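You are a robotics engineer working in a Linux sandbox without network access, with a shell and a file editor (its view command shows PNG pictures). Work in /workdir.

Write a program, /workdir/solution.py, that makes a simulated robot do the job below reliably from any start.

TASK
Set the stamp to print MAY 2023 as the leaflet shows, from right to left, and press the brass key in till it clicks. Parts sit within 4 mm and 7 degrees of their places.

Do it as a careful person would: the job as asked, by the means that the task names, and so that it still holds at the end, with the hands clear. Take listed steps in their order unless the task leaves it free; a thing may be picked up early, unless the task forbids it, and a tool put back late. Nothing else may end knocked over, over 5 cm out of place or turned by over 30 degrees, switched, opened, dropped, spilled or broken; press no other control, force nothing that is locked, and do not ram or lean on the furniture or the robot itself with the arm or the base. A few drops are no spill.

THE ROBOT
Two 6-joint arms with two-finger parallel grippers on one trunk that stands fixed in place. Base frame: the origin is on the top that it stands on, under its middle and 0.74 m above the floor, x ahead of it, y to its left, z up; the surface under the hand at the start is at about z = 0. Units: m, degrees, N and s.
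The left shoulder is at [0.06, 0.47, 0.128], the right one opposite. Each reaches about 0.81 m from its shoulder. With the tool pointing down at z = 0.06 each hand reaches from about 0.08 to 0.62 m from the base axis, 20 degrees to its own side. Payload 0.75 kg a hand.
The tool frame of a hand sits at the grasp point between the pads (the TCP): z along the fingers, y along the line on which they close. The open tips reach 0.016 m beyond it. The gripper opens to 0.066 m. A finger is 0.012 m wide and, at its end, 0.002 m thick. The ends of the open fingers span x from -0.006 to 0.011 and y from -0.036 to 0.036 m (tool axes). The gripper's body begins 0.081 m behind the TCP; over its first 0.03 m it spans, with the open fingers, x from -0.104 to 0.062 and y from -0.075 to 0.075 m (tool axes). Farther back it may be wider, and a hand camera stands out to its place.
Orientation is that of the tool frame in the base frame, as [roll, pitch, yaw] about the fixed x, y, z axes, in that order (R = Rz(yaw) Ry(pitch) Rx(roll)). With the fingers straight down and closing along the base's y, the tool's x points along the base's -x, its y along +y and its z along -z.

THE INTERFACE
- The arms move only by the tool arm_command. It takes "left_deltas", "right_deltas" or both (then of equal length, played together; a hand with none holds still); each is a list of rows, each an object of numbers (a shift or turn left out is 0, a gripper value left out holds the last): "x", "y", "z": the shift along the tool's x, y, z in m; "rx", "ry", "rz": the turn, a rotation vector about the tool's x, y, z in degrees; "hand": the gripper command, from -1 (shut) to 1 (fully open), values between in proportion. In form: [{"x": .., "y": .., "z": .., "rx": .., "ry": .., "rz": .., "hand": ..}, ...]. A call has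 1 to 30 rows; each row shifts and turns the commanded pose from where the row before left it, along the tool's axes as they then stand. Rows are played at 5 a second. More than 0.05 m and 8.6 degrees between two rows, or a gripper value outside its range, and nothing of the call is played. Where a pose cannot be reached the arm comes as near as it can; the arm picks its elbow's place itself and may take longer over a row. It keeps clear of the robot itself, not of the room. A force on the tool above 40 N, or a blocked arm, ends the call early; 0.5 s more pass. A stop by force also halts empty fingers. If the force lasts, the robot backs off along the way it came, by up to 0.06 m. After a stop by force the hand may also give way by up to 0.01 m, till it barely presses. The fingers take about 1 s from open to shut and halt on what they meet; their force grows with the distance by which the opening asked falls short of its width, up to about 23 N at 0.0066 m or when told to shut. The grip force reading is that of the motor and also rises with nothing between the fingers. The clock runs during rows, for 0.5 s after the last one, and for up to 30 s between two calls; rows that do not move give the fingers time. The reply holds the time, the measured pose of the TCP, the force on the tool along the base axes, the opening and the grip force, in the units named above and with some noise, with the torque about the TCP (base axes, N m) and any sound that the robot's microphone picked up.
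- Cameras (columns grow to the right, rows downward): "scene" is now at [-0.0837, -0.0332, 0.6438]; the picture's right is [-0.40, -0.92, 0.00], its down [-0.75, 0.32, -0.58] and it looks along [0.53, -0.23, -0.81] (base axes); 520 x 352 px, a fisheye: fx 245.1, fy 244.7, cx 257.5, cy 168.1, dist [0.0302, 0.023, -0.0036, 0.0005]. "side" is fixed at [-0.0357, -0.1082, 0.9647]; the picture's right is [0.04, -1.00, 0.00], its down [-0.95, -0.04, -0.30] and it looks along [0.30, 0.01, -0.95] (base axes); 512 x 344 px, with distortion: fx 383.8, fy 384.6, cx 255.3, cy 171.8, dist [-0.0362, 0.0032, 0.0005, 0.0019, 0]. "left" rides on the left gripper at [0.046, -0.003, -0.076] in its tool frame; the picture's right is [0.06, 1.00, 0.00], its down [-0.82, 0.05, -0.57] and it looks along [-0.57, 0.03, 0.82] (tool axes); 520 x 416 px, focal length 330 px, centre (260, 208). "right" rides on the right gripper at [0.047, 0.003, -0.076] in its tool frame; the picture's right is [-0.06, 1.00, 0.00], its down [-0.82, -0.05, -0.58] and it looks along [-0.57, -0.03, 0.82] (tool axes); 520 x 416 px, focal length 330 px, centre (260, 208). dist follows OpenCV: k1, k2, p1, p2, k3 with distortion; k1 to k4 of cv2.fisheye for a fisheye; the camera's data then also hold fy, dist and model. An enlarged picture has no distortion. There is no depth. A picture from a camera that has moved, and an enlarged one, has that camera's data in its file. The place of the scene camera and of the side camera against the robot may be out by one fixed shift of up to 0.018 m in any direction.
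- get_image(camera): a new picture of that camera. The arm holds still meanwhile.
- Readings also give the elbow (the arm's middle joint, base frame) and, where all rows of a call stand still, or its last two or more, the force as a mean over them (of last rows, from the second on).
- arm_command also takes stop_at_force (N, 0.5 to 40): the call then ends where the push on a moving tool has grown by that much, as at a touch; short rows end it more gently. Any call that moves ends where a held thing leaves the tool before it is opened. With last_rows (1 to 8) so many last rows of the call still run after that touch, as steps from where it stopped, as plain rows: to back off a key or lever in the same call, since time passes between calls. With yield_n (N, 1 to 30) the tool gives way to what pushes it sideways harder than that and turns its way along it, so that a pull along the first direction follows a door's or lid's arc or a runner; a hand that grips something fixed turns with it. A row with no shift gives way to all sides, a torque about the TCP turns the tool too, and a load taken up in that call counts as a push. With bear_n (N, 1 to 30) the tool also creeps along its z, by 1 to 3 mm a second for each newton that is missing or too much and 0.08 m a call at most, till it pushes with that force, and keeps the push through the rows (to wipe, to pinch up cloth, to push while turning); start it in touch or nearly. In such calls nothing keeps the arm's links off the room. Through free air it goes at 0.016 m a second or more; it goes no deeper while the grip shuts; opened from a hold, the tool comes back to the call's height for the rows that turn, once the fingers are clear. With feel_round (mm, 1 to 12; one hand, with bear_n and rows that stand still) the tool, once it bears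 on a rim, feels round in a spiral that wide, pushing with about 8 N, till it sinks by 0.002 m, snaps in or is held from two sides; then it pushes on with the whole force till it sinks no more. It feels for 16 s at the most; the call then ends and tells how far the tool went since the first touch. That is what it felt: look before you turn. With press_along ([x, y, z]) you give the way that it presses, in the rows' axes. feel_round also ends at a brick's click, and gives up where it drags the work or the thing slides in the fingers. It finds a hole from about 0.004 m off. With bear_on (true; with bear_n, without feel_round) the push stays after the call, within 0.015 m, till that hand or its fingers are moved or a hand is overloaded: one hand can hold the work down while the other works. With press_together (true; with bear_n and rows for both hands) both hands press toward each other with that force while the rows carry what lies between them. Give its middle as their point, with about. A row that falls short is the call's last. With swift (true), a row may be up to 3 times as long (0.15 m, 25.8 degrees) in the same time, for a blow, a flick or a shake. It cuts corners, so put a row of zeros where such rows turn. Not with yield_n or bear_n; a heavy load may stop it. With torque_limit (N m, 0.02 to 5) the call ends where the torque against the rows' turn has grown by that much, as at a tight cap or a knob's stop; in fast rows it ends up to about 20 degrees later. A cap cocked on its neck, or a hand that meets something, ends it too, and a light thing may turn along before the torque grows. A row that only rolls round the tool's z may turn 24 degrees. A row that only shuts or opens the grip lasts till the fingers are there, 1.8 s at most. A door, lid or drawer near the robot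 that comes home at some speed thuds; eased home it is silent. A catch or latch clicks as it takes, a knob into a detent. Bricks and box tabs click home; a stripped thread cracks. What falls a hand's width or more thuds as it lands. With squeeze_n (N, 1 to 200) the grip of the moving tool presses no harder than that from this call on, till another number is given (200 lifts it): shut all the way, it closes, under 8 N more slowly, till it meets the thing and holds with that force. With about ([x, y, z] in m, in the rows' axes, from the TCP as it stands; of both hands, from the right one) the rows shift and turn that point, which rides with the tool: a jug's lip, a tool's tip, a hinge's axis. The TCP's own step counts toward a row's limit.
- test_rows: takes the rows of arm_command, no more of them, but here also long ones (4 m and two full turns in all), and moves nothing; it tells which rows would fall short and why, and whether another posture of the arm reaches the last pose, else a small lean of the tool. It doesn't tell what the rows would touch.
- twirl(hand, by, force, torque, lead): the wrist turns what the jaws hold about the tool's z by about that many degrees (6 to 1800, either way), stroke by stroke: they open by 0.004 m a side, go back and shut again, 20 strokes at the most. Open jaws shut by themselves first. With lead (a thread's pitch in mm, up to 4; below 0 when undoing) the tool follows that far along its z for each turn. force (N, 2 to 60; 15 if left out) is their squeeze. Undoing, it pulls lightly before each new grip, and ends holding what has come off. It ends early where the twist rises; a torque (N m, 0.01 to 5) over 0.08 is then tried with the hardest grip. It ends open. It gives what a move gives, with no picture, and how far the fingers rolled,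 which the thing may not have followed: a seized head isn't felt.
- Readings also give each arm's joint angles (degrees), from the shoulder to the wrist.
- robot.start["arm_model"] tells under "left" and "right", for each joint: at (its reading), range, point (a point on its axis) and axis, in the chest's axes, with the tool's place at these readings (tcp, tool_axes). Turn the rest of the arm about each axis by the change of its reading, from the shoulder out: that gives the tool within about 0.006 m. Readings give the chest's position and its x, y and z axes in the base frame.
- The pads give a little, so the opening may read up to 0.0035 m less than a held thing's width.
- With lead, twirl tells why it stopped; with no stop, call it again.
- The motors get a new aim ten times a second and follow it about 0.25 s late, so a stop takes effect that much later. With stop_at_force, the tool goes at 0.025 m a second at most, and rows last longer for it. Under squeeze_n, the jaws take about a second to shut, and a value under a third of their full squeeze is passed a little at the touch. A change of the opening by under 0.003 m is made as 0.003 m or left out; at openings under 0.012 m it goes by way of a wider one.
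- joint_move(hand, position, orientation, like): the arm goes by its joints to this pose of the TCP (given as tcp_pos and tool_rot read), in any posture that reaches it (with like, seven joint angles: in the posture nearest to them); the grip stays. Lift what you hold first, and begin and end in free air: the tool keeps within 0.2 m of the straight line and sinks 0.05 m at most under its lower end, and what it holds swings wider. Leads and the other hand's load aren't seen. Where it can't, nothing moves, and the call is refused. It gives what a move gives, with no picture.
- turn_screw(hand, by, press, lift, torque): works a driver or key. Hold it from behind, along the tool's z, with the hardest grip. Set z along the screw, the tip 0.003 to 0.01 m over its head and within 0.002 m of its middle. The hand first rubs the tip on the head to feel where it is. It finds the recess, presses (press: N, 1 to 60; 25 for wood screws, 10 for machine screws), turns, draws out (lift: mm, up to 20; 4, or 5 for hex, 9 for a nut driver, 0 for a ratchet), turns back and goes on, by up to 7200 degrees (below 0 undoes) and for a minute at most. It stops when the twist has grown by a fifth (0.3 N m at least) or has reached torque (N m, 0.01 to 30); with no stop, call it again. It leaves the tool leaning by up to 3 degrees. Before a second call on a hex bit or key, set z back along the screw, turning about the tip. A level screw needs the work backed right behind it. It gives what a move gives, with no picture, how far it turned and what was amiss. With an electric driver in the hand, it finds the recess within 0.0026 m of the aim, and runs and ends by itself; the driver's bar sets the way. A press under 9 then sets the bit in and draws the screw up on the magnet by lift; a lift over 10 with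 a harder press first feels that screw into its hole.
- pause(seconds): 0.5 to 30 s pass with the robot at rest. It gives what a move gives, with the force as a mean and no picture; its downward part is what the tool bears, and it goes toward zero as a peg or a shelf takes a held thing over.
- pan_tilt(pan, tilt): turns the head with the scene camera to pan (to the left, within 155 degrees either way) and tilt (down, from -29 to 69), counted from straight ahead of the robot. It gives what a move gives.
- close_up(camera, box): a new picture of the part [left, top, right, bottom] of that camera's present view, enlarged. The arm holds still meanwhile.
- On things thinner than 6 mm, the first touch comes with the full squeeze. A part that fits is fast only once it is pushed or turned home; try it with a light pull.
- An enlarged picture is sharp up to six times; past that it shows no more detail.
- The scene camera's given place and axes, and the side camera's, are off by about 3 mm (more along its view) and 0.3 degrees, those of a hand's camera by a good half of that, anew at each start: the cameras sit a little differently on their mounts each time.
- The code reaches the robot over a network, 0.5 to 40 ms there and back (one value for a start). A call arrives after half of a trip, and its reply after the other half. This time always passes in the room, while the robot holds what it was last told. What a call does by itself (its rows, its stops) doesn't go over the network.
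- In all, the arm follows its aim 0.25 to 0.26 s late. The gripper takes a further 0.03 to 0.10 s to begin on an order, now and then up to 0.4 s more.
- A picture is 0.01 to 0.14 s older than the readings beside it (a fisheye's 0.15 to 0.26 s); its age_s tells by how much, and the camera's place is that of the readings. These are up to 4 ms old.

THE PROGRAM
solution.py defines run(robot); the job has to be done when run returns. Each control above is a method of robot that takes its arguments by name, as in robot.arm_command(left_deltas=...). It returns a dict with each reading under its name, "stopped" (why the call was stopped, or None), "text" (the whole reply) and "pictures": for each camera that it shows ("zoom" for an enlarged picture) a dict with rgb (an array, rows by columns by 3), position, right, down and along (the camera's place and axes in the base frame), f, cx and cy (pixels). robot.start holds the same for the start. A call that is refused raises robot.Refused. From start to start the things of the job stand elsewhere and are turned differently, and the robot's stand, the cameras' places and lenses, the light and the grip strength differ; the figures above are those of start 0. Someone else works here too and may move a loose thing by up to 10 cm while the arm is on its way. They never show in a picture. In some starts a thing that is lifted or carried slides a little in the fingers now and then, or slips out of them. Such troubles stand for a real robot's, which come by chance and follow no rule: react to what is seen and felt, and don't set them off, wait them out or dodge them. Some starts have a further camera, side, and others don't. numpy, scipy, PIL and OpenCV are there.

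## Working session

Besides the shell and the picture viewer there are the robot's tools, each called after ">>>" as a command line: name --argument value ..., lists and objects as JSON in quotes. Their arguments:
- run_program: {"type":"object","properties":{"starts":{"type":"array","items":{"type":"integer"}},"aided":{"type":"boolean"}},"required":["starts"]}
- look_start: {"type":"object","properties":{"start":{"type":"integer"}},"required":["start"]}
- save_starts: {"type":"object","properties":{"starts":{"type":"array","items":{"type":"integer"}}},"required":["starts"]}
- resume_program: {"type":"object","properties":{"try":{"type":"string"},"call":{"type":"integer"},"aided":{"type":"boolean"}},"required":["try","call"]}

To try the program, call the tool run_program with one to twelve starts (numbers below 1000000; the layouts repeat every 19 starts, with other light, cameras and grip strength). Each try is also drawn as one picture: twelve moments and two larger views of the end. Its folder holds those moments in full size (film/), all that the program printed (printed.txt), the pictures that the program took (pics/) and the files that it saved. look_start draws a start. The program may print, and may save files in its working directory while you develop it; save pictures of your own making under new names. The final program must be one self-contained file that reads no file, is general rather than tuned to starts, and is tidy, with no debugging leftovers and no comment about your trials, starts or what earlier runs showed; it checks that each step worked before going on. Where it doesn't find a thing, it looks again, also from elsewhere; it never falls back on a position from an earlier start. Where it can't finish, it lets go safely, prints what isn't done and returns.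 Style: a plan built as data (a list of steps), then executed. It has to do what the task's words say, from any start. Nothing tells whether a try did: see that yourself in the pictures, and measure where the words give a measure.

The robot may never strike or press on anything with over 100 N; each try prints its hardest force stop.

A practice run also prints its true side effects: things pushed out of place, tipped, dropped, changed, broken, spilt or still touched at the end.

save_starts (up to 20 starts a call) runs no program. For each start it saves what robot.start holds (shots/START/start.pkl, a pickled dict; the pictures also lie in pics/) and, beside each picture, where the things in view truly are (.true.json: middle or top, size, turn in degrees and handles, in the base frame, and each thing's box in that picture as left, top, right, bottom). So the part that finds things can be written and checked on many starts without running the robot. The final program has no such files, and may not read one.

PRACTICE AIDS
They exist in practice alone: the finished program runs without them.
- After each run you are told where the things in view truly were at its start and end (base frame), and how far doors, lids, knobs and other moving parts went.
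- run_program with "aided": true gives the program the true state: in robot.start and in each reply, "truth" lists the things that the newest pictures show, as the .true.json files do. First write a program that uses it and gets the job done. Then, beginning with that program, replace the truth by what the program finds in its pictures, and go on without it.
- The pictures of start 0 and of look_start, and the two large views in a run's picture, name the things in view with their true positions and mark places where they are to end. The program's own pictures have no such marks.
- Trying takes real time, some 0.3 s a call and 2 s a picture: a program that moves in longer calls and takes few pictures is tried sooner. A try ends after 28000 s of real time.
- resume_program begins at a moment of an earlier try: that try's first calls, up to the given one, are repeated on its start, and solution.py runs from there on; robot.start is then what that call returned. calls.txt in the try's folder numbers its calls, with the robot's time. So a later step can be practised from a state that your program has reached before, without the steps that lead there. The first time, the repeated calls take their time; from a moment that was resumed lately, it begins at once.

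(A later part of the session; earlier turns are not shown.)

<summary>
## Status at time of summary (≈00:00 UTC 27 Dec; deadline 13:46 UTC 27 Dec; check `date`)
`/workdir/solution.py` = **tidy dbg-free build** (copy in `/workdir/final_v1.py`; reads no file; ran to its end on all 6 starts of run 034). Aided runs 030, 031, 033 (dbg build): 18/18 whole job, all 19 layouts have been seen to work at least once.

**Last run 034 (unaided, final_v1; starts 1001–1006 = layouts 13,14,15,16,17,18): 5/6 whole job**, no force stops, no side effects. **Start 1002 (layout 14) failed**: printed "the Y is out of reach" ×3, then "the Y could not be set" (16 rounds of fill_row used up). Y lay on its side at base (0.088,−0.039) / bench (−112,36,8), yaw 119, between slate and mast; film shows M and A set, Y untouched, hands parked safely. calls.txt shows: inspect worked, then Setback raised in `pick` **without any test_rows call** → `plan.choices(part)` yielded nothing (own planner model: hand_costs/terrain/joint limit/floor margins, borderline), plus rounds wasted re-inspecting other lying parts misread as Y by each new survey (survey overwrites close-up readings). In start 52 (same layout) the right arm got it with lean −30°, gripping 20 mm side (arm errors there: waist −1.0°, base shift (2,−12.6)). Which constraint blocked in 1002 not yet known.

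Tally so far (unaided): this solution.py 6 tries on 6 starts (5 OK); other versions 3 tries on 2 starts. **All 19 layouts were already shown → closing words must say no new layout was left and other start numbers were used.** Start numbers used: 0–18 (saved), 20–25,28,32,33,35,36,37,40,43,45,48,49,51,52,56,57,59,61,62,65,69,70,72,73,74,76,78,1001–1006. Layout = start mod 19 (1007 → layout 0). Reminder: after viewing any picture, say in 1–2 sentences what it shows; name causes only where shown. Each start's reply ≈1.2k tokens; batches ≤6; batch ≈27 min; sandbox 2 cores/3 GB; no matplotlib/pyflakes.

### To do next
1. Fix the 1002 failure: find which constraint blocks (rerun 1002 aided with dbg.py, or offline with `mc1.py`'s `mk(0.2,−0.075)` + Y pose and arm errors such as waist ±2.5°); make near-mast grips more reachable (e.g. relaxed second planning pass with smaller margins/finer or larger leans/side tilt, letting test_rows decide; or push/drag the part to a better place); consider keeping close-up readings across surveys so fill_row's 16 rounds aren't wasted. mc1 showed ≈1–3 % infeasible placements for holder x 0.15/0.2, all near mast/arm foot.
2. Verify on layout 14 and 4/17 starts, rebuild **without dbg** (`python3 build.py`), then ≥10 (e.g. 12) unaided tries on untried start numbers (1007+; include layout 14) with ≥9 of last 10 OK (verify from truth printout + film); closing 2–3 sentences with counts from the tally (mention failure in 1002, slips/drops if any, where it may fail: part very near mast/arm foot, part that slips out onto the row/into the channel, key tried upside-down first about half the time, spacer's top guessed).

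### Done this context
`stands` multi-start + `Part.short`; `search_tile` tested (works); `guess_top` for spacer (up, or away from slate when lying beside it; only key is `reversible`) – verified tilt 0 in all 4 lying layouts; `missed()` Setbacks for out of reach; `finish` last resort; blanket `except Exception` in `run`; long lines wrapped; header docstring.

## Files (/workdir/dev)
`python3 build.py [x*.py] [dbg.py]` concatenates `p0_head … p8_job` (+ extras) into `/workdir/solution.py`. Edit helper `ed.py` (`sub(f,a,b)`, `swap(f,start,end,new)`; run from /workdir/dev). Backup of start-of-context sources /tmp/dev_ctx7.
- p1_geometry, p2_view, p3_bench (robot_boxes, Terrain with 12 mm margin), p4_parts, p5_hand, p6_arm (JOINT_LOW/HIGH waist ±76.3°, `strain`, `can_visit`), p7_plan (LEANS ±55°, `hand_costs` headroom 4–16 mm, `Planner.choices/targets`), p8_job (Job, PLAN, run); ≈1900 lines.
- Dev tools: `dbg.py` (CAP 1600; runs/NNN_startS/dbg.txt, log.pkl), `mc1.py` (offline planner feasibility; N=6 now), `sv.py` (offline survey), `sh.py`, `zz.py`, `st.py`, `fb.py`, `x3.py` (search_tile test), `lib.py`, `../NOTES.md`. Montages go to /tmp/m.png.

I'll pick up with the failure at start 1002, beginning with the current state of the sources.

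```bash
cd /workdir/dev; wc -l p*.py; cat p7_plan.py
```

```text
   15 p0_head.py
  115 p1_geometry.py
  161 p2_view.py
  172 p3_bench.py
  395 p4_parts.py
   83 p5_hand.py
  294 p6_arm.py
  170 p7_plan.py
  512 p8_job.py
 1917 total


# ---------------------------------------------------------------- choosing grips and places to regrip
# A grip is the pose of the hand's tip in the part's frame: one of the directions, shifted by one of the offsets.

LEANS, YAWS = np.arange(-55, 56, 5) * DEG, np.arange(0, 360, 15) * DEG
HAND_POSES = spin(2, YAWS)[:, None] @ spin(1, np.pi + LEANS)
DIRECTIONS = np.concatenate([pose(axes=next(R for R in SQUARE_TURNS if R[:, 1] @ axis > 0.5))
                             @ spin(1, np.arange(0, 360, 5) * DEG) for axis in AXES])
OFFSETS = np.array([pose([x * MM, 0, z * MM]) for x in range(-7, 8) for z in np.arange(-7.5, 7, 1.5)])
RESTS = np.array([spin(2, YAWS) @ pose(axes=next(R for R in SQUARE_TURNS if R[2] @ axis > 0.5)) for axis in AXES])
ROW_TOP = FLOOR + BLOCK_HEIGHT + RELIEF
FINGER_OUTLINE = np.vstack([finger_section(back * MM, 0, 1)[[0, 3]] for back in range(0, 36, 2)])
TRANSFER = 2.5      # the cost of picking a part up once more
Choice = namedtuple("Choice", "cost arm grip opening")


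def face_up(T):
    """Which of the axes of a part at rest points up."""
    return int(np.argmax(AXES @ T[2, :3]))


def on_holder(part):
    return CRADLE.height_over(part.place[None] * [1, 1, 0])[0] > 0


def hand_costs(arm, tips, terrain):
    """The cost of coming down to these poses, for all but the ends of the fingers."""
    lean = np.arccos(np.clip(-tips[..., 2, 2], -1, 1))
    cost = 0.4 * (lean / (45 * DEG)) ** 2 + np.maximum(arm.strain(tips), arm.strain(raised(tips)))
    return cost + penalty(terrain.headroom(tips, BODY), 4 * MM, 16 * MM)


def hold_costs(size, grips):
    """The cost of grips for how little of the pads lies on the part, and how far from its middle."""
    backs, widths = np.meshgrid(np.arange(1, 26, 2) * MM, np.arange(-8, 11, 1.5) * MM)
    on_pad = (widths > -5.15 * MM - 0.15 * backs) & (widths < 5.15 * MM + 0.235 * backs)
    pad = np.stack([widths, 0 * backs, -backs], -1)[on_pad]
    touch = (np.abs(carry(np.float32(grips), np.float32(pad))) < size / 2).all(-1)
    middle = carry(grips, (touch @ pad / np.maximum(touch.sum(-1, keepdims=True), 1))[..., None, :])[..., 0, :]
    return 1.5 * penalty(3.0 * touch.sum(-1), 25, 170) + 0.3 * (np.linalg.norm(middle, axis=-1) / (8 * MM)) ** 2


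def floor_room(size, up, grips):
    """How far the fingers' ends stay above the surface on which the part rests with this axis up."""
    return (carry(grips, FINGER_OUTLINE[:2]) @ up).min(-1) + np.abs(up) @ size / 2


def slot_room(tips, slot):
    """How far the fingers stay above the rails, and from the part on the right."""
    points = carry(tips, FINGER_OUTLINE)
    beside = np.maximum(points[..., 1] - slot.place[1] + slot.size[1] / 2, points[..., 2] - ROW_TOP - 2 * MM)
    return points[..., 2].min(-1) - RAIL_TOP, beside.min(-1)


def usable(R):
    """Whether the fingers close level and point down steeply enough."""
    return (np.abs(R[..., 2, 1]) < 0.15) & (R[..., 2, 2] < -np.cos(LEANS[-1] + 2 * DEG))


def free_places(obstacles):
    """Places on the slate with room to set a part down, spread out."""
    places = grid(np.arange(-60, 125, 10) * MM, np.arange(-250, 255, 10) * MM, SLATE_TOP).reshape(-1, 3)
    room = np.minimum(np.min([box.distance(places + 5 * MM * Z) for box in obstacles], 0), 60 * MM)
    merit = np.where(room > 34 * MM, room - 0.1 * np.abs(places[:, 1]), -np.inf)
    chosen = []
    while len(chosen) < 18 and merit.max() > -np.inf:
        chosen.append(places[merit.argmax()])
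        merit[np.linalg.norm(places - chosen[-1], axis=1) < 55 * MM] = -np.inf
    return np.array(chosen)


class Planner:
    """The cheapest way to get one part into its slot, by way of the slate where it has to be turned or handed over.

    A part goes into the slot only from standing upright, where its character can be read.
    """

    def __init__(self, arms, slot, terrain, obstacles, taken):
        self.arms, self.slot, self.terrain, self.obstacles = arms, slot, terrain, obstacles
        size = slot.size
        flips = [pose(axes=R) for R in HALF_TURNS]
        self.slots = slot.T @ np.array(flips[:4 if slot.reversible else 2 if slot.name in ("0", *PLAIN) else 1])
        self.upright = (np.abs(AXES[:, 2]) if slot.reversible else AXES[:, 2]) > 0.5
        self.grips = DIRECTIONS[:, None] @ OFFSETS
        self.hold = hold_costs(size, self.grips)
        self.floor = np.array([penalty(floor_room(size, up, self.grips), 1.5 * MM, 4.5 * MM) for up in AXES])
        self.insert = np.full((len(arms),) + self.hold.shape, np.inf)
        apt = (self.hold < np.inf) & usable(self.slots[:, None] @ DIRECTIONS).any(0)[:, None]
        self.insert[:, apt] = [self.insert_costs(arm, self.grips[apt], 1).min(0) for arm in arms]
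        places = free_places(obstacles + taken)
        self.rests = np.array([[shifted(rest, place + np.abs(up) @ size / 2 * Z) for up, rest in zip(AXES, RESTS)]
                               for place in places])
        R = (RESTS[:, :, None] @ DIRECTIONS)[..., :3, :3]
        yaw = np.round(np.arctan2(-R[..., 0, 1], R[..., 1, 1]) / YAWS[1]).astype(int) % len(YAWS)
        lean = np.abs(np.arctan2(R[..., 2, :1], -R[..., 2, 2:]) - LEANS).argmin(-1)
        tips = np.array([shifted(HAND_POSES, place + 6 * MM * Z) for place in places])
        reach = np.array([np.where(usable(R), hand_costs(arm, tips, terrain)[:, yaw, lean], np.inf) for arm in arms])
        reach[:, LABEL.distance(places) < 15 * MM] += 0.7 * (slot.name in PLAIN)        # bare metal shows badly on white
        self.values = np.full(self.rests.shape[:3], np.inf)       # by place, face up and yaw
        for _ in range(4):
            stage = (reach + self.values[..., None]).min((1, 3))
            self.stage = (stage[..., None] + self.floor).min(1) + TRANSFER
            take = np.stack([self.grip_costs(face).min(-1) for face in range(6)], 1)
            self.values = (reach + take[:, None, :, None]).min((0, -1))

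    def insert_costs(self, arm, grips, margin):
        """By pose of the slot and grip, the cost of setting the part; margin 1 leaves room for a grip that is a bit off."""
        tips = self.slots[:, None] @ grips
        over, beside = slot_room(tips, self.slot)
        costs = penalty(over, (0.3 + 1.2 * margin) * MM, 4.5 * MM) + 1.5 * penalty(beside, (margin - 0.3) * MM, 3 * MM)
        good = (costs < np.inf) & usable(tips) & (np.abs(tips[..., 0, 1]) > 0.5)
        costs[good] += 2 * hand_costs(arm, shifted(tips[good], 2 * MM * margin * Y), self.terrain)
        return np.where(good, costs, np.inf)

    def grip_costs(self, face):
        """By arm, direction and offset, the cost from gripping a part that rests with this face up to the end."""
        return self.hold + self.floor[face] + (np.minimum(self.stage, self.insert) if self.upright[face] else self.stage)

    def choices(self, part):
        """Ways to pick the part up, the best first, one for each arm and direction."""
        tips = part.T @ DIRECTIONS
        ways = np.flatnonzero(usable(tips))
        near = [box for box in self.obstacles + [SLATE] if box.distance(part.place) < 50 * MM
                and box.corners()[:, 2].max() > level_of(part.place) + MM]
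        wedging = 20 * on_holder(part) * (1 + tips[:, 2, 2:3])
        found = []
        for arm, costs in zip(self.arms, self.grip_costs(face_up(part.T)) + wedging):
            for way, reach in zip(ways, hand_costs(arm, shifted(tips[ways], -2 * MM * Z), self.terrain)):
                found.append((reach + costs[way].min(), arm, way, costs[way]))
        ready = []
        for bound, arm, way, costs in sorted(found, key=lambda f: f[0]) + [(np.inf,) * 4]:
            ready.sort(key=lambda choice: choice.cost)
            while ready and ready[0].cost < bound:
                yield ready.pop(0)
            if bound == np.inf:
                return
            grips = self.grips[way, costs < np.inf]
            tips = part.T @ grips
            costs = costs[costs < np.inf] + hand_costs(arm, tips, self.terrain)
            width = np.abs(DIRECTIONS[way, :3, 1]) @ part.size
            options = []
            for gap, extra in ((6 * MM, 0), (2.5 * MM, 0.4)):
                fingers = np.vstack([finger_points(width + 2 * g, (0, 3, 6, 10, 14, 19, 24, 30, 36)) for g in (0, gap)])
                room = np.min([box.distance(carry(tips, fingers)).min(-1) for box in near] + [np.ones(len(tips))], 0)
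                total = costs + extra + 2 * penalty(room, 1 * MM, 6 * MM)
                options.append(Choice(total.min(), arm, grips[total.argmin()], width + 2 * gap))
            ready.append(min(options, key=lambda choice: choice.cost))

    def targets(self, arm, grip, may_insert):
        """Poses to which a part in this grip can go, the best first, and whether each is the slot."""
        rests = self.rests.reshape(-1, 4, 4)
        floor = np.array([penalty(floor_room(self.slot.size, up, grip), 0, 4.5 * MM) for up in AXES])
        stage = (self.values + floor[:, None]).ravel() + TRANSFER + np.linalg.norm(rests[:, :2, 3], axis=1)
        stage += np.where(usable(rests @ grip), hand_costs(arm, rests @ grip, self.terrain), np.inf)
        insert = np.where(may_insert, self.insert_costs(arm, grip[None], 0)[:, 0], np.inf)
        insert[insert < np.inf] = np.minimum(insert[insert < np.inf], TRANSFER)
        poses, costs = np.concatenate([self.slots, rests]), np.r_[insert, stage]
        return [(poses[i], i < len(self.slots)) for i in np.argsort(costs) if costs[i] < np.inf]


VIEW_POSES = (spin(2, YAWS)[:, None, None] @ spin(1, np.pi + np.array([-30, -15, 0, 15, 30]) * DEG)[:, None]
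              @ spin(0, np.array([-30, -15, 0, 15, 30]) * DEG)).reshape(-1, 4, 4)


def viewpoints(arm, point, distance, terrain, wish):
    """Poses of the tip from which the camera sees a point between the open fingers, the best first."""
    tips = shifted(VIEW_POSES, point) @ pose([0.3 * distance, 0, -distance])
    costs = hand_costs(arm, tips, terrain) + penalty(terrain.headroom(tips, LOADED_HAND), 15 * MM, 30 * MM) + wish(tips)
    return [tips[i] for i in np.argsort(costs) if costs[i] < np.inf]
```

```bash
cd /workdir/dev; cat p8_job.py
```

```text
# ---------------------------------------------------------------- the job

NEAR_TILES = [(x, y) for x in (0.125, -0.065) for y in (0.27, 0.09, -0.09, -0.27)]
FAR_TILES = [(0.3, y) for y in (0.36, 0.18, 0, -0.18, -0.36)] + [(x, y) for x in (0.125, -0.065) for y in (0.45, -0.45)]
# Where a hand looks to learn its errors: the point (y toward its own side), and the camera's heading and slope.
CALIBRATION_VIEWS = [((0.0, 0.03), 90, 20), ((0.04, 0.03), 20, 40), ((0.05, 0.06), -50, 15),
                     ((0.09, 0.22), -80, 40), ((0.0, 0.22), 170, 25), ((0.0, 0.05), 130, 45)]


class Failure(Exception):
    """The job cannot be finished."""


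class Listener:
    """The robot, with a note of what its microphone picks up in any call."""

    def __init__(self, robot):
        self.robot, self.start, self.sounds = robot, robot.start, ""

    def __getattr__(self, control):
        def call(**arguments):
            try:
                reply = getattr(self.robot, control)(**arguments)
            except self.robot.Refused as refusal:
                raise Setback(f"{control} was refused: {refusal}") from refusal
            self.sounds += str(reply.get("heard", ""))
            return reply
        return call

    @property
    def clicked(self):
        return "snap" in self.sounds or "click" in self.sounds


def sight_lines(arm, tips, point):
    """The directions in which the camera sees a point from these poses of the tip."""
    return unit(point - (tips @ inverse(arm.fingers))[:, :3, 3])


class Job:
    def __init__(self, robot):
        self.robot = Listener(robot)
        self.arms = [Arm(self.robot, "right"), Arm(self.robot, "left")]
        self.active = None      # the arm at work; the other one is at rest
        self.held = None        # the part in its fingers, in the frame of its tip
        self.plan, self.may_insert = None, False        # its way to the row, and whether it was read standing upright
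        self.leaflet, self.loose, self.placed = [], [], []
        self.taken = []         # places where something unseen was felt
        self.misses = []        # places where nothing could be fetched
        self.row_touched = False        # whether the row has been touched since it was last looked at

    # What stands where

    @property
    def base(self):
        """The robot's base frame on the bench."""
        return np.mean([arm.ends(arm.errors)[0] @ inverse(arm.shoulder) for arm in self.arms], 0)

    def obstacles(self, but=None):
        parts = [part.box for part in self.loose + self.placed if part is not but]
        return [CRADLE, *HOLDER, *self.leaflet, *robot_boxes(self.base), *parts]

    def terrain(self, but=None):
        return Terrain(self.obstacles(but) + [SLATE], self.base)

    def see(self, arm, held=None):
        return arm.see([part.box for part in self.loose + self.placed], held)

    def scene_view(self, point, half=42):
        """An enlargement of the head's fisheye picture round a point of the slate's level."""
        ray = unit(carry(inverse(self.head), [*point, SLATE_TOP]))
        middle = np.array([self.lens["cx"], self.lens["cy"]]) + self.lens["f"] * np.arccos(ray[2]) * unit(ray[:2])
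        middle = np.clip(middle, half, np.array(self.lens["rgb"].shape[1::-1]) - half)
        box = [int(edge) for edge in np.r_[middle - half, middle + half]]
        return View(self.robot.close_up(camera="scene", box=box)["pictures"]["zoom"], self.head)

    def find_bench(self):
        """Finds the slate with the holder, and the leaflet behind them."""
        for arm in self.arms[::-1]:
            arm.go_by_joints(arm.rest)
        for pan, tilt in (0, 60), (-20, 52), (20, 52):
            self.robot.pan_tilt(pan=pan, tilt=tilt)
            self.lens = self.robot.get_image(camera="scene")["pictures"]["scene"]
            self.head = camera_pose(self.lens)
            overview = self.scene_view((0.28, 0.0), 160)
            self.head = inverse(find_slate(overview)) @ self.head
            views = [self.scene_view(point) for point in NEAR_TILES]
            T = align(views, np.eye(4), bench_model(), spread(15, 1), [40, 20, 10, 5, 3, 2]).T
            fit = align(views, T, bench_model(rails=True), spread(15, 1), [2, 2])
            if fit.support > 0.5:
                break
        else:
            raise Failure("the slate with the holder is not to be seen")
        self.head = inverse(fit.T) @ self.head
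        for view in views + [overview]:
            view.T = self.head
        self.tint = np.median([tint for tint in map(slate_tint, views) if tint is not None], 0)
        overview.log -= self.tint
        self.leaflet = [box for box in [find_leaflet(overview)] if box]
        base = self.head @ inverse(camera_pose(self.lens))
        middle = inverse(base)[:3, 3] * [1, 1, 0]
        for arm in self.arms:
            arm.base = spin(2, turn_vector(base[:3, :3])[2]) @ pose(-middle)

    def calibrate(self, side):
        """Lets a hand look at the bench from several sides, to learn how its readings are out."""
        arm = next(arm for arm in self.arms if arm.side == side)
        mirror = np.sign(arm.shoulder[1, 3])
        for (x, y), heading, slope in CALIBRATION_VIEWS:
            point = np.array([x, mirror * y, 0.03])
            line = (spin(2, -mirror * heading * DEG) @ spin(1, -slope * DEG))[:3, :3] @ -Z
            with contextlib.suppress(Setback):
                self.look_at(arm, point, 0.115,
                             lambda tips: 8 * (1 - sight_lines(arm, tips, point) @ line) - 3 * tips[:, 2, 2])
        if len(arm.sightings) < 3 or arm.tint is None or not arm.fingers_seen:
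            raise Failure(f"the {side} hand's camera does not find the bench and the fingers")

    def survey(self, tiles=NEAR_TILES):
        """Finds the loose parts with the head's camera."""
        self.use(None)
        views = [self.scene_view(point) for point in tiles]
        for view in views:
            view.log -= self.tint
        earlier, self.loose = self.loose, [part for part in self.loose if on_holder(part)]
        self.loose += loose_parts(views, self.obstacles())
        for part, before in itertools.product(self.loose, earlier):
            part.recall(before)

    # Moving about

    def use(self, arm):
        """Makes room for this arm by sending the other one to rest."""
        if self.active not in (None, arm):
            self.active.travel(self.active.tip_at(self.active.rest), self.terrain())
        self.active = arm

    def look_at(self, arm, point, distance, wish):
        self.use(arm)
        terrain = self.terrain()
        for tip in viewpoints(arm, point, distance, terrain, wish)[:20]:
            if arm.can_visit(tip, terrain, FULL_OPENING):
                arm.travel(tip, terrain)
                if arm.opening < FULL_OPENING - MM:
                    arm.open_to(FULL_OPENING)
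                return self.see(arm)
        raise Setback(f"the {arm.side} hand has no place to look from")

    def close_look(self, arm, point, radius, wish):
        return arm.zoom(self.look_at(arm, point, 0.05 + radius, wish), point, radius)

    def search_tile(self, x, y):
        """Looks for loose parts round a point with the nearer hand's camera."""
        view = self.close_look(self.arms[int(y > 0)], np.array([x, y, SLATE_TOP]), 0.1, lambda tips: 0)
        self.loose += loose_parts([view], self.obstacles())

    def search_channel(self, name):
        """Looks for a part that has fallen into the channel, or over in it."""
        point = np.array([0, (self.row_end + CHANNEL_END) / 2, RAIL_TOP])
        arm = self.active or self.arms[1]
        view = self.close_look(arm, point, CHANNEL_END - point[1] + 25 * MM,
                               lambda tips: 8 * np.linalg.norm(sight_lines(arm, tips, point) - unit(-Y - 2 * Z), axis=1))
        self.loose = [part for part in self.loose if not on_holder(part)]
        part = part_in_channel(view, name, self.row_end, self.obstacles())
        self.loose += [part] if part and part.score > 0.3 else []

    def likeliest(self, name):
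        """The loose part that is most likely the named one. While there is none, it is sought from ever more places."""
        def merit(part):
            misses = sum(np.linalg.norm(part.place - place) < 10 * MM for place in self.misses) * (not part.handled)
            doubt = max(0.35 - part.score, 0) + 0.15 * misses
            return part.odds.get(name, -1) + 0.1 * part.upright + 0.3 * on_holder(part) - doubt
        searches = [(self.survey,), (self.survey, NEAR_TILES + FAR_TILES), (self.search_channel, name),
                    *((self.search_tile, *tile) for tile in NEAR_TILES + FAR_TILES)]
        while max(map(merit, self.loose), default=-1) < -0.3:
            if not searches:
                raise Failure(f"no {name} is to be seen within reach")
            search, *arguments = searches.pop(0)
            with contextlib.suppress(Setback):
                search(*arguments)
        return max(self.loose, key=merit)

    def inspect(self, arm, part, near):
        """Reads a part afresh from close by, with the hand near a pose or, failing that, from another side."""
        joints, tried = arm.joints_for(near), np.zeros(3)

        def wish(tips):
            lines = sight_lines(arm, tips, part.place)
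            return (0.3 * np.linalg.norm(arm.joints_for(tips) - joints, axis=1)
                    + 5 * np.maximum(0.55 - np.abs(lines @ part.T[:3, 2]), 0) + 15 * np.maximum(lines @ tried - 0.8, 0))
        for _ in range(2):
            view = self.close_look(arm, part.place, 40 * MM, wish)
            seen = identify(view, part.place, 10 * MM, self.obstacles(part), part)
            if seen and (seen.score > 0.25 or part.handled and seen.name == part.name and seen.overlaps(part)):
                seen.recall(part)
                self.loose[self.loose.index(part)] = seen
                return seen
            tried = unit(part.place - view.eye)
        raise self.missed(part, "is not where it was")

    def missed(self, part, why):
        """Notes that nothing came of a part's place, so that others are tried first."""
        self.misses.append(part.place)
        return Setback(f"the {part.name} {why}")

    # Handling a part

    @property
    def row_end(self):
        """Where the row of the parts that are set ends on the left."""
        return -CHANNEL_END + sum(part.size[1] + 0.1 * MM for part in self.placed)

    def planner(self, part):
        """Plans the way of a part to its slot: the next place of the row or, for the key, the channel's left end."""
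        y = CHANNEL_END - part.size[1] / 2 if part.name == "key" else self.row_end + part.size[1] / 2
        slot = Part(part.name, pose([0, y, FLOOR + part.size[2] / 2]))
        slot.reversible = part.reversible
        return Planner(self.arms, slot, self.terrain(part), self.obstacles(part), self.taken)

    def fetch(self, name):
        """Goes to the part that seems to be the named one and, if a close look bears that out, picks it up."""
        part = self.likeliest(name)
        if not on_holder(part):
            choice = next(self.planner(part).choices(part), None)
            if choice is None:
                raise self.missed(part, "is out of reach")
            part = self.inspect(choice.arm, part, part.T @ choice.grip)
        if part.name == name or not part.upright and part.odds.get(name, -1) > -0.3:
            self.pick(part)

    def pick(self, part):
        self.plan = self.planner(part)
        for _, arm, grip, opening in itertools.islice(self.plan.choices(part), 30):
            self.use(arm)
            if arm.can_visit(part.T @ grip, self.plan.terrain, opening):
                break
        else:
            raise self.missed(part, "is out of reach")
        arm.travel(raised(part.T @ grip), self.terrain())
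        arm.open_to(opening)
        arm.settle(shifted(part.T @ grip, 30 * MM * Z), 2 * MM, 6 * MM, 6 * MM)
        view = self.see(arm)
        screens = [SLATE] + self.plan.obstacles
        part.T = fit_resting(view, part.T, part.size, screens, 1.5)
        if edge_score(view, part.T, part.size, screens) < 0 and not on_holder(part):
            raise Setback(f"the {part.name} is not where it was")
        arm.settle(part.T @ grip, 0.8 * MM)
        arm.open_to(0)
        width = np.abs(grip[:3, 1]) @ part.size
        felt = arm.opening + arm.give
        if abs(felt - width) > 1.6 * MM:
            arm.open_to(max(opening, felt + 5 * MM))
            self.loose.remove(part)
            raise Setback(f"the fingers did not shut on the {part.name}")
        if part.name not in PLAIN:
            arm.give += 0.5 * (width - felt)
        elif abs(felt - width) > abs(felt + width - DEPTH - PLAIN_HEIGHT) + 0.2 * MM and not on_holder(part):
            arm.open_to(opening)
            arm.rise()
            part.reorient(turn(np.pi / 2 * Y))
            part.guess_top()
            return self.pick(part)
        self.loose.remove(part)
        view = self.see(arm, Part(part.name, inverse(arm.tip) @ part.T))
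        T = arm.tip @ between_pads(inverse(arm.tip) @ part.T)
        T = fit_resting(view, pose(T[:3, 3], part.T[:3, :3]), part.size, screens, 1)
        self.held = Part(part.name, between_pads(inverse(arm.tip) @ T), scored(view, part.name, T, screens).score)
        self.may_insert = part.upright
        if on_holder(part):
            self.withdraw()
        arm.rise()
        self.view_held()

    def withdraw(self):
        """Draws the held part out of the channel, keeping it off its neighbour, which it would drag along."""
        arm = self.active
        depth = max(RAIL_TOP - self.held.box.moved(arm.tip).corners()[:, 2].min(), 0)
        self.row_touched = True
        arm.creep([0, 1 * MM, depth + 2 * MM], [0, 6 * MM, depth + 9 * MM])

    def view_held(self):
        """Sees where the held part is in the fingers now. Tells whether it has slid."""
        arm, before = self.active, self.held
        view = self.see(arm, before)
        if arm.opening < 4 * MM:
            raise Setback(f"the {before.name} slipped out of the fingers")
        self.held = fit_held(view, arm.tip, before, self.obstacles())
        slide = twist_between(before.T, self.held.T)
        return np.linalg.norm(slide[:3]) > 2 * MM or np.linalg.norm(slide[3:]) > 4 * DEG

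    def put(self):
        """Takes the held part to its slot or, if this grip will not do for that, to the slate."""
        arm = self.active
        for _ in range(5):
            grip = inverse(self.held.T)
            for T, is_slot in self.plan.targets(arm, grip, self.may_insert)[:30]:
                if arm.can_visit(T @ grip, self.plan.terrain, arm.opening):
                    break
            else:
                raise Failure(f"there is no place for the {self.held.name}")
            arm.travel(raised(shifted(T @ grip, 6 * MM * is_slot * Y)), self.plan.terrain)
            (self.insert if is_slot else self.set_down)(T)
            if not self.held:
                return
            arm.rise()
        raise Failure(f"the {self.held.name} cannot be put down")

    def let_go(self, T):
        """Opens the fingers and lifts the hand. Gives the part that is left at T."""
        part, width = Part(self.held.name, T, 1.0), np.abs(self.held.T[1, :3]) @ self.held.size
        part.handled, part.reversible = True, self.plan.slot.reversible
        self.active.open_to(width + 14 * MM)
        self.held = None
        self.active.rise()
        return part

    def set_down(self, T):
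        """Sets the held part down at T, unless it has slid in the fingers or something is in the way."""
        arm = self.active
        arm.settle(shifted(T @ inverse(self.held.T), 25 * MM * Z), 3 * MM, 6 * MM, 6 * MM)
        if self.view_held():
            return
        if arm.lower(shifted(T @ inverse(self.held.T), -0.5 * MM * Z)) < 6 * MM:
            self.loose.append(self.let_go(T))
        else:
            self.taken.append(Box(T, [30 * MM] * 3))
            self.plan = self.planner(self.plan.slot)

    def insert(self, T):
        """Lowers the held part into the channel a little beside its slot at T, and slides it home."""
        arm, width = self.active, self.held.size[1]
        end = self.row_end + sum(part.short for part in self.placed[-1:])
        gap = min(3 * MM, 0.4 * (CHANNEL_END - end - width))
        entry = end + gap + width / 2 - T[1, 3]
        over = RAIL_TOP - FLOOR + 3 * MM

        def tip(left, up, ahead=0.0):
            return shifted(T, [ahead, left, up]) @ inverse(self.held.T)
        self.may_insert = False
        arm.settle(tip(entry + 4 * MM, over + 22 * MM), 2 * MM, 5 * MM, 5 * MM)
        self.view_held()
        for ahead in (0, 0.6 * MM, -0.6 * MM):
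            arm.settle(tip(entry + 2 * MM, over + 4 * MM), 1.5 * MM, 3 * MM, 3 * MM)
            self.view_held()
            if self.plan.insert_costs(arm, inverse(self.held.T)[None], 0).min() == np.inf:
                return self.withdraw()
            self.row_touched = True
            arm.settle(tip(entry, over, ahead), np.array([0.4 * MM, max(gap / 2, 0.5 * MM)]), 3 * MM, 2 * MM, tries=6)
            felt = arm.lower(tip(entry, -0.5 * MM, ahead))
            self.view_held()
            seen = twist_between(T, arm.tip @ self.held.T)[2]
            if (felt + seen) / 2 < 4.5 * MM or self.robot.clicked:
                for _ in range(3):
                    way = twist_between(arm.tip, tip(-1.5 * MM * np.sign(entry), 0))[1]
                    if way * entry < 0 and not self.robot.clicked:
                        arm.shift(np.r_[0, way, 0, 0, 0, 0], 3 * MM)
                self.placed.append(self.let_go(T))
                return
            self.withdraw()

    def stands(self, part):
        """Whether the row's last part is seen to stand in its place, or so near that the next one will push it home."""
        arm, screens = self.active or self.arms[1], self.obstacles(part)
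        play = np.clip(CHANNEL_END - self.row_end - SIZES["key"][1], 2.2 * MM, 3.5 * MM)

        def bears_out(view):
            fits = (fit_resting(view, shifted(part.T, short * MM * Y), part.size, screens, 1.5) for short in (0, 1.5, 3))
            seen = max((scored(view, part.name, T, screens) for T in fits), key=lambda seen: seen.score)
            part.short = max(seen.place[1] - part.place[1] - 1 * MM, 0)
            return seen.score > (0.15 if part.name in PLAIN else 0.4) and np.linalg.norm(seen.place - part.place) < play
        if self.active and np.linalg.norm(arm.tip[:2, 3] - part.place[:2]) < 15 * MM:
            if bears_out(arm.zoom(self.see(arm), part.place, 40 * MM)):
                return True
        return bears_out(self.close_look(arm, part.place, 40 * MM, lambda tips: 8 * np.linalg.norm(
            sight_lines(arm, tips, part.place) - unit(-Y - 2 * Z), axis=1)))

    def check_row(self):
        """Looks at the end of the row. A part that does not stand in its place is taken for loose again."""
        if self.placed and not self.robot.clicked and not self.stands(self.placed[-1]):
            part = self.placed.pop()
            print(f"The {part.name} does not stand in its place; setting it again")
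            self.search_channel(part.name)
        self.row_touched = False

    def recover(self):
        """Lifts the hand after a setback and, unless it still holds its part, looks the bench over."""
        arm, held = self.active, self.held
        if held and arm.opening > 4 * MM:
            if CRADLE.distance(arm.tip[:3, 3]) < 50 * MM:
                self.withdraw()
            arm.rise()
            self.view_held()
            return
        self.held = None
        if arm:
            arm.rise()
        if held and CRADLE.distance(arm.tip[:3, 3] * [1, 1, 0]) < 40 * MM:
            self.row_touched = True
            self.search_channel(held.name)
        self.survey()

    def fill_row(self, count):
        """Brings one part after another into the row until this many stand there."""
        upset = False
        for _ in range(16):
            try:
                if upset:
                    self.recover()
                if not self.held:
                    self.fetch(ROW[len(self.placed)])
                if self.held:
                    self.robot.sounds = ""
                    self.put()
                if self.row_touched:
                    self.check_row()
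                upset = False
            except Setback as setback:
                print(f"{setback}; looking again")
                upset = True
            if len(self.placed) == count:
                return
        raise Failure(f"the {ROW[len(self.placed)]} could not be set")

    def lock(self):
        """Presses the key in. Its ends look alike but it latches only one way up, so without a click it is turned over."""
        for _ in range(4):
            for _ in range(2):
                if not self.robot.clicked:
                    with contextlib.suppress(Setback):
                        self.press_key()
            if self.robot.clicked:
                return
            print("The key does not click; turning it over")
            key = self.placed.pop()
            key.reorient(turn(np.pi * X) if key.T[2, 2] > 0 else np.eye(3))
            key.reversible = False
            self.loose.append(key)
            self.fill_row(len(ROW))
        raise Failure("the key does not click")

    def press_key(self):
        """Pushes on the key with the shut fingertips, harder and harder, till it clicks."""
        block, key = self.placed[-2:]
        tips = shifted(HAND_POSES.reshape(-1, 4, 4), key.place + key.size[2] / 2 * Z)
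        room = block.box.distance(carry(tips, finger_points(0, (0, 3, 6, 9)))).min(-1)
        terrain = self.terrain()
        costs = np.array([hand_costs(arm, tips, terrain) + 0.2 * np.linalg.norm(arm.joints_for(tips) - arm.joints, axis=1)
                          for arm in self.arms]) + penalty(room, 1 * MM, 3.5 * MM) + 20 * (1 + tips[:, 2, 2])
        for k, i in zip(*np.unravel_index(np.argsort(costs, None)[:20], costs.shape)):
            arm, tip = self.arms[k], tips[i]
            self.use(arm)
            if arm.can_visit(tip, terrain, 0):
                break
        else:
            raise Failure("no hand can get at the key")
        arm.travel(raised(tip), terrain)
        arm.open_to(0)
        arm.settle(shifted(tip, 14 * MM * Z), 1.5 * MM, 4 * MM, 4 * MM)
        self.see(arm)
        arm.settle(shifted(tip, 4 * MM * Z), 0.8 * MM, 3 * MM, 3 * MM)
        arm.shift(twist_between(arm.tip, shifted(tip, -2 * MM * Z)), 4 * MM)
        for _ in range(8):
            if self.robot.clicked or arm.force[2] > 26:
                break
            arm.bear(2.5, tip)
        arm.follow([arm.joints - SAG], 6 * MM)
        arm.rise()
        arm.open_to(FULL_OPENING)

    def finish(self):
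        """Sets down what is still held, on the slate or else where the hand is, and takes the hands away."""
        arm, self.may_insert = self.active, False
        if self.held:
            with contextlib.suppress(Failure, Setback):
                self.put()
        if self.held:
            arm.lower(shifted(arm.tip, -arm.tip[2, 3] * Z))
            self.let_go(arm.tip @ self.held.T)
        if arm:
            arm.rise()
        self.use(None)


def between_pads(T):
    """The pose of a part in the tip frame as the shutting fingers leave it: midway and square between them."""
    axis = T[:3, :3] @ AXES[np.argmax(AXES @ T[1, :3])]
    return nudged(T, np.r_[0, -T[1, 3], 0, np.cross(axis, Y)])


PLAN = [
    ("find the holder", Job.find_bench),
    ("calibrate the left hand", Job.calibrate, "left"),
    ("calibrate the right hand", Job.calibrate, "right"),
    ("find the parts", Job.survey),
    *((f"set the {name}", Job.fill_row, count) for count, name in enumerate(ROW, 1)),
    ("press the key in", Job.lock),
    ("take the hands away", Job.finish),
]


def run(robot):
    job = Job(robot)
    for number, (title, step, *arguments) in enumerate(PLAN):
        try:
            step(job, *arguments)
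        except Exception as trouble:        # whatever went wrong, the hands are to be left empty and clear
            print(f"Stopped: {trouble}. Not done: {', '.join(title for title, *_ in PLAN[number:])}.")
            with contextlib.suppress(Failure, Setback):
                job.finish()
            return
    print("The stamp is set to MAY 2023 and locked.")
```

```bash
cd /workdir/dev; cat p6_arm.py
```

```text
# ---------------------------------------------------------------- the arms

JOINT_LOW = np.array([-76.3, -60, 20, -110, 12, -173]) * DEG
JOINT_HIGH = np.array([76.3, 80, 160, 110, 123, 173]) * DEG
JOINT_EASE = np.array([2.5, 10, 25, 30, 25, 10]) * DEG
ELBOW_ROOM = 0.118      # how far the upper arm may swing out sideways, beyond the robot's own width
COLUMN = ((0.094, 0.048, 0.029), (0.03, 0.095, 0.04))      # radius, height and berth of the arm's foot and waist
SAG = np.array([0, 1.15, 0.25, 0, 0, 0]) * DEG      # how far the joints hang below their command
PLAY = np.array([0.18, 1.9, 0.8, 0.12, 0.4, 0.12]) * DEG       # how far a command turns back before a joint follows
STIFFNESS = np.array([43, 200, 200, 10, 37, 10])      # N m a radian
# What the readings may be out by: the six joints, the shoulder's pose and the camera's pose on the hand.
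FIRST_DOUBT = np.diag(np.r_[[2.5 * DEG] * 6, 12 * MM, 12 * MM, 3 * MM, [0.5 * DEG] * 3, [2 * MM] * 3, [0.25 * DEG] * 3] ** 2)
WOBBLE = spread(0.4, 0.1)
Sighting = namedtuple("Sighting", "joints camera weight")


class Setback(Exception):
    """Something went wrong that a fresh look and another attempt may mend."""


class Arm:
    """One arm in the bench frame. Each picture of its camera refines the model of its readings' errors."""

    def __init__(self, robot, side):
        self.robot, self.side = robot, side
        model = robot.start["arm_model"][side]
        points = np.vstack([np.array(model["point"])[1::2], model["tcp"]])
        self.shoulder = pose(points[0] + robot.start["chest position"])
        self.links = np.linalg.norm(np.diff(points, axis=0), axis=1)
        self.note(robot.start)
        self.aim, self.lead = self.joints, np.zeros(6)      # the command is their sum; the lead takes up the play
        self.mounts = [inverse(self.shoulder @ self.chain(self.joints)) @ camera_pose(robot.start["pictures"][side])]
        self.fingers, self.fingers_seen = inverse(self.mounts[0]) @ TIP, 0.0
        self.base, self.fix = np.eye(4), np.eye(4)
        self.give = 1.1 * MM        # by how much the opening reads less than the width of what is held
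        self.errors, self.doubt, self.sightings, self.tint = np.zeros(18), FIRST_DOUBT, [], None

    # Kinematics

    def chain(self, joints):
        """The tool's pose from the shoulder."""
        q = np.moveaxis(joints, -1, 0)
        upper, fore, hand = (pose(length * Z) for length in self.links)
        wrist = spin(2, q[3]) @ spin(1, q[4]) @ spin(2, q[5])
        return spin(2, q[0]) @ spin(1, q[1]) @ upper @ spin(1, q[2]) @ fore @ wrist @ hand

    def solve(self, T):
        """The joints, elbow up, that give the tool this pose from the shoulder."""
        upper, fore, hand = self.links
        x, y, z = np.moveaxis(T[..., :3, 3] - hand * T[..., :3, 2], -1, 0)
        elbow = np.arccos(np.clip((x * x + y * y + z * z - upper ** 2 - fore ** 2) / (2 * upper * fore), -1, 1))
        waist = np.arctan2(y, x)
        lift = np.arctan2(np.hypot(x, y), z) - np.arctan2(fore * np.sin(elbow), upper + fore * np.cos(elbow))
        W = spin(1, -lift - elbow) @ spin(2, -waist) @ T
        return np.stack([waist, lift, elbow, np.arctan2(W[..., 1, 2], W[..., 0, 2]),
                         np.arccos(np.clip(W[..., 2, 2], -1, 1)), np.arctan2(W[..., 2, 1], -W[..., 2, 0])], -1)

    @property
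    def mount(self):
        first = self.mounts[0]
        return nudged(first, np.mean([twist_between(first, mount) for mount in self.mounts], 0))

    def ends(self, errors):
        """The true poses of the shoulder on the bench and of the camera on the hand."""
        return nudged(self.base @ self.shoulder, errors[6:12]), nudged(TIP @ inverse(self.fingers), errors[12:])

    def camera_at(self, joints, errors):
        root, mount = self.ends(errors)
        return root @ self.chain(joints + errors[:6]) @ mount

    def tip_at(self, joints):
        return self.fix @ self.camera_at(joints, self.errors) @ self.fingers

    def joints_for(self, tips):
        root, mount = self.ends(self.errors)
        return self.solve(inverse(self.fix @ root) @ tips @ inverse(mount @ self.fingers)) - self.errors[:6]

    def strain(self, tips):
        """The cost of these poses for nearing the joints' limits, the arm's own column or a wall beside it."""
        joints = self.joints_for(tips)
        room = np.minimum(joints - JOINT_LOW, JOINT_HIGH - joints) / JOINT_EASE
        cost = 0.5 * penalty(room, 0, 1).sum(-1)
        waist, lift = np.moveaxis((joints + self.errors[:6])[..., :2], -1, 0)
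        swing = self.links[0] * np.sin(lift - 11 * DEG) * np.sin(waist) * np.sign(self.shoulder[1, 3])
        cost += penalty(ELBOW_ROOM - swing, 0, 30 * MM)
        folded = joints[..., 2] > 100 * DEG
        points = carry(self.chain(joints[folded] - SAG) @ TIP, np.vstack([BODY, finger_points(36 * MM, (0, 20))]))
        radius, z = np.hypot(points[..., 0], points[..., 1]), points[..., 2] + self.shoulder[2, 3]
        gaps = [np.hypot(np.maximum(radius - wide, 0), np.maximum(z - high, 0)) - berth for wide, high, berth in COLUMN]
        cost[folded] += 2 * penalty(np.min(gaps, (0, -1)), -6 * MM, 20 * MM)
        return cost

    @property
    def tip(self):
        return self.tip_at(self.joints)

    # Calibration

    def bench_seen(self, joints, cameras):
        """Where the model puts the bench for each true camera pose, as twists, and their slopes by the errors."""
        twists = []
        for errors in self.errors + np.vstack([np.zeros(18), 1e-5 * np.eye(18)]):
            T = self.camera_at(joints, errors) @ inverse(cameras)
            twists.append(np.c_[T[:, :3, 3], turn_vector(T[:, :3, :3])])
        return twists[0], np.stack(twists[1:] - twists[0], -1) / 1e-5

    def calibrate(self):
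        joints, cameras, weights = map(np.array, zip(*self.sightings))
        prior = inverse(FIRST_DOUBT)
        for round_ in range(5):
            twists, slopes = self.bench_seen(joints, cameras)
            misfit = twists[:, None] @ weights @ twists[..., None] * bool(round_)
            pull = np.swapaxes(slopes, 1, 2) @ weights / (1 + misfit / 20)
            self.doubt = inverse(prior + (pull @ slopes).sum(0))
            self.errors = self.errors - self.doubt @ (prior @ self.errors + (pull @ twists[..., None]).sum(0)[:, 0])

    def see(self, screens=(), held=None):
        """A picture from the hand, placed by the edges of the bench. A held part is given in the tip frame."""
        picture = self.robot.get_image(camera=self.side)["pictures"][self.side]
        self.mounts.append(inverse(self.shoulder @ self.chain(self.joints)) @ camera_pose(picture))
        joints = self.solve(inverse(self.shoulder) @ camera_pose(picture) @ inverse(self.mount))
        if self.fingers_seen < 0.96 and self.opening > FULL_OPENING - MM:
            self.find_fingers(picture)
        view = View(picture, self.camera_at(joints, self.errors))
        hide_fingers(view, view.T @ self.fingers, self.opening)
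        if held:
            cover(view.blind, view, Box(view.T @ self.fingers @ held.T, held.size + 6 * MM))
        slopes = self.bench_seen(joints[None], view.T[None])[1][0]
        wobble = lever(-view.eye) @ WOBBLE @ lever(-view.eye).T
        fit = locate_bench(view, slopes @ self.doubt @ slopes.T + wobble, screens)
        view.T = inverse(fit.T) @ view.T
        if fit.support > (0.4 if len(self.sightings) > 3 else 0.6):
            self.sightings.append(Sighting(joints, view.T, fit.information @ inverse(np.eye(6) + wobble @ fit.information)))
            self.calibrate()
            self.fix = view.T @ inverse(self.camera_at(joints, self.errors))
        self.joints = joints
        if self.tint is None:
            self.tint = slate_tint(view)
        return self.finish(picture)

    def finish(self, picture):
        view = View(picture, self.tip @ inverse(self.fingers))
        hide_fingers(view, self.tip, self.opening)
        if self.tint is not None:
            view.log -= self.tint
        return view

    def zoom(self, view, point, radius):
        """An enlargement of the picture just taken, round a point."""
        half = radius * view.f / view.depth(point)
        middle = np.clip(view.project(point), half, view.size - half)
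        box = [int(edge) for edge in np.r_[middle - half, middle + half]]
        return self.finish(self.robot.close_up(camera=self.side, box=box)["pictures"]["zoom"])

    def find_fingers(self, picture):
        """Measures where the open fingers end, as seen from the camera."""
        view, model, fits = View(picture, inverse(self.fingers)), finger_model(self.opening), []
        for farther in np.arange(-10, 11, 2.5) * MM:
            T = pose(farther * unit(-view.eye))
            shift = view.T[:3, :2] @ best_shift(view, T, model, 20) * view.depth(T[:3, 3]) / view.f
            fits.append(align([view], shifted(T, shift), model, spread(2.5, 0.1), [4, 3, 2, 2]))
        fit = max(fits, key=lambda fit: fit.support)
        if fit.support > max(self.fingers_seen, 0.85):
            self.fingers, self.fingers_seen = self.fingers @ fit.T, fit.support

    # Motion

    def note(self, reply):
        turned = Rotation.from_euler("xyz", reply[self.side + "_tool_rot"], degrees=True).as_matrix()
        self.joints = self.solve(inverse(self.shoulder) @ pose(reply[self.side + "_tcp_pos"], turned))
        self.opening = reply[self.side + "_opening"]
        self.force = np.array(reply[self.side + "_contact_force"])
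        self.reply = reply

    def rows(self, path):
        """The rows that take the command through these joint angles."""
        poses = self.chain(np.vstack([self.aim + self.lead, path]))
        steps = inverse(poses[:-1]) @ poses[1:]
        values = np.c_[steps[:, :3, 3], turn_vector(steps[:, :3, :3]) / DEG]
        return [dict(zip(("x", "y", "z", "rx", "ry", "rz"), row)) for row in values.tolist()]

    def command(self, rows, **options):
        self.note(self.robot.arm_command(**{self.side + "_deltas": rows}, **options))
        return self.reply["stopped"]

    def paced(self, path, stride):
        """A path of joint angles from the present command, cut into even rows that start and end gently."""
        path = np.vstack([self.aim + self.lead, path])
        steps = np.array([list(row.values()) for row in self.rows(path[1:])])
        effort = np.maximum(np.linalg.norm(steps[:, :3], axis=1) / stride, np.linalg.norm(steps[:, 3:], axis=1) / 7.5)
        way = np.r_[0, np.cumsum(effort + 1e-9)]
        count = np.arange(int(way[-1] + 2.9) if way[-1] > 0.3 else 1)
        marks = np.cumsum(np.minimum(np.minimum(0.5 + 0.4 * count, 0.25 + 0.4 * count[::-1]), 1))
        return np.stack([np.interp(marks / marks[-1] * way[-1], way, angles) for angles in path.T], 1)

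    def follow(self, path, stride):
        """Takes the aim through these joint angles; the command of each joint leads it by half of the play."""
        leads = [self.lead]
        for step in np.diff(np.vstack([self.aim, path]), axis=0):
            leads.append(np.clip(leads[-1] + 20 * step, -PLAY / 2, PLAY / 2))
        commands = self.paced(np.add(path, leads[1:]), stride)
        for piece in np.array_split(commands, -(-len(commands) // 30)):
            stopped = self.command(self.rows(piece))
            self.aim, self.lead = piece[-1] - leads[-1], leads[-1]
            if stopped:
                self.back_off()
                raise Setback(f"the {self.side} arm was stopped: {stopped}")

    def shift(self, twist, stride=15 * MM):
        """Moves the aim straight by as much as the tip is to move, but never far beyond joints that are held up."""
        path = self.joints_for(np.array([nudged(self.tip, share * twist) for share in np.linspace(0, 1, 9)]))
        self.follow(path[1:] + np.clip(self.aim + SAG - path[0], -1.5 * DEG, 1.5 * DEG) - SAG, stride)

    def rise(self):
        self.shift(np.r_[0, 0, max(HOVER - self.tip[2, 3], 0) + 10 * MM, 0, 0, 0], 25 * MM)
        if np.abs(self.joints - self.aim - SAG).max() > 2 * DEG:      # the robot has cut a command short
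            self.go_by_joints(self.joints - SAG)

    def settle(self, goal, across, above=1 * MM, below=1.5 * MM, tries=10):
        """Brings the tip to a pose by the readings, if it can to within across (in x and y), above and below of it."""
        for attempt in range(tries + 1):
            miss = twist_between(self.tip, goal)
            off = np.r_[np.abs(miss[:2]) > across, not -above < miss[2] < below, [np.linalg.norm(miss[3:]) > 1 * DEG] * 3]
            if attempt == tries or not off.any():
                break
            self.shift(miss * np.where(off, 0.85, [0.5, 0.5, 0, 0.5, 0.5, 0.5]))
        if np.any(np.abs(miss) > np.r_[np.ones(2) * across + 2 * MM, above + 4 * MM, [3 * DEG] * 3]):
            raise Setback(f"the {self.side} hand does not get to its place")

    def lower(self, goal):
        """Comes down toward a pose in short steps, till the tip is there or held up. Gives the height that is left."""
        lag = 0.0
        while lag < 6 * MM and twist_between(self.tip, goal)[2] < -1.2 * MM:
            miss, height = twist_between(self.tip, goal), self.tip[2, 3]
            miss[2] = np.clip(miss[2], -4.5 * MM, -3 * MM)
            self.shift(miss * [0.5, 0.5, 1, 0.5, 0.5, 0.5], 5 * MM)
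            lag = max(lag - miss[2] - 1.5 * (height - self.tip[2, 3]), 0)
        return self.tip[2, 3] - goal[2, 3]

    def creep(self, *stations):
        """Takes the tip through places, given from where it is, in short steps that each make up for the last miss."""
        start, way = self.tip, np.array([np.zeros(3), *stations])
        for a, b in zip(way, way[1:]):
            for place in np.linspace(a, b, int(np.linalg.norm(b - a) / (4.5 * MM)) + 2)[1:]:
                self.shift(twist_between(self.tip, shifted(start, place)), 5 * MM)

    def bear(self, force, goal):
        """Adds to the tip's downward push by flexing each joint as that force would, and steers it back over a goal."""
        slopes = (self.tip_at(self.joints + 1e-5 * np.eye(6))[:, 2, 3] - self.tip[2, 3]) / 1e-5
        back = self.joints_for(nudged(self.tip, twist_between(self.tip, goal) * [1, 1, 0, 1, 1, 1])) - self.joints
        self.follow([self.aim + back - slopes * force / STIFFNESS], 6 * MM)

    def route(self, start, goal, terrain):
        """Commands for the joints from those at start to a pose, arching over what stands between."""
        tips = self.tip_at(np.linspace(start, self.joints_for(goal), 41))
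        arch = np.sin(np.linspace(0, np.pi, 41)) ** 0.5
        lack = np.maximum((10 + 20 * arch) * MM - terrain.headroom(tips, LOADED_HAND), 0)
        lack = sliding_window_view(np.pad(lack, 4), 9).max(1)
        tips[:, 2, 3] += np.convolve(np.pad(lack, 2, "edge"), np.ones(5) / 5, "valid")
        return self.joints_for(np.concatenate([tips, goal[None]])) - SAG

    def travel(self, goal, terrain):
        self.follow(self.route(self.aim + SAG, goal, terrain), 40 * MM)

    def can_visit(self, goal, terrain, opening):
        """Asks the robot whether it can go over a pose and down to it."""
        path = np.vstack([self.route(self.aim + SAG, raised(goal), terrain)[::3], self.joints_for(goal) - SAG])
        rows = [dict(row, hand=grip_for(opening)) for row in self.rows(path)]
        return "every row is in reach" in self.robot.test_rows(**{self.side + "_deltas": rows})

    def open_to(self, opening):
        """Opens or shuts the fingers."""
        self.command([{"hand": grip_for(opening)}])

    def go_by_joints(self, joints):
        T = self.shoulder @ self.chain(joints)
        angles = Rotation.from_matrix(T[:3, :3]).as_euler("xyz", degrees=True)
        self.note(self.robot.joint_move(hand=self.side, position=T[:3, 3].tolist(), orientation=angles.tolist(),
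                                        like=list(self.reply[self.side + "_joint angles"])))
        self.aim, self.lead = joints, np.zeros(6)

    def back_off(self):
        """Lifts the hand after a call that did not run as commanded, and commands it afresh from there."""
        up = self.tip[2, :3] * np.clip(HOVER + 15 * MM - self.tip[2, 3], 10 * MM, 0.12) / 4
        self.command([dict(zip("xyz", up.tolist()))] * 4)
        self.go_by_joints(self.joints - SAG)

    @property
    def rest(self):
        """The joints at which the arm is out of the way."""
        aside = pose([0.28, np.copysign(0.44, self.shoulder[1, 3]), 0.27]) @ spin(1, np.pi)
        return self.solve(inverse(self.shoulder) @ aside)
```

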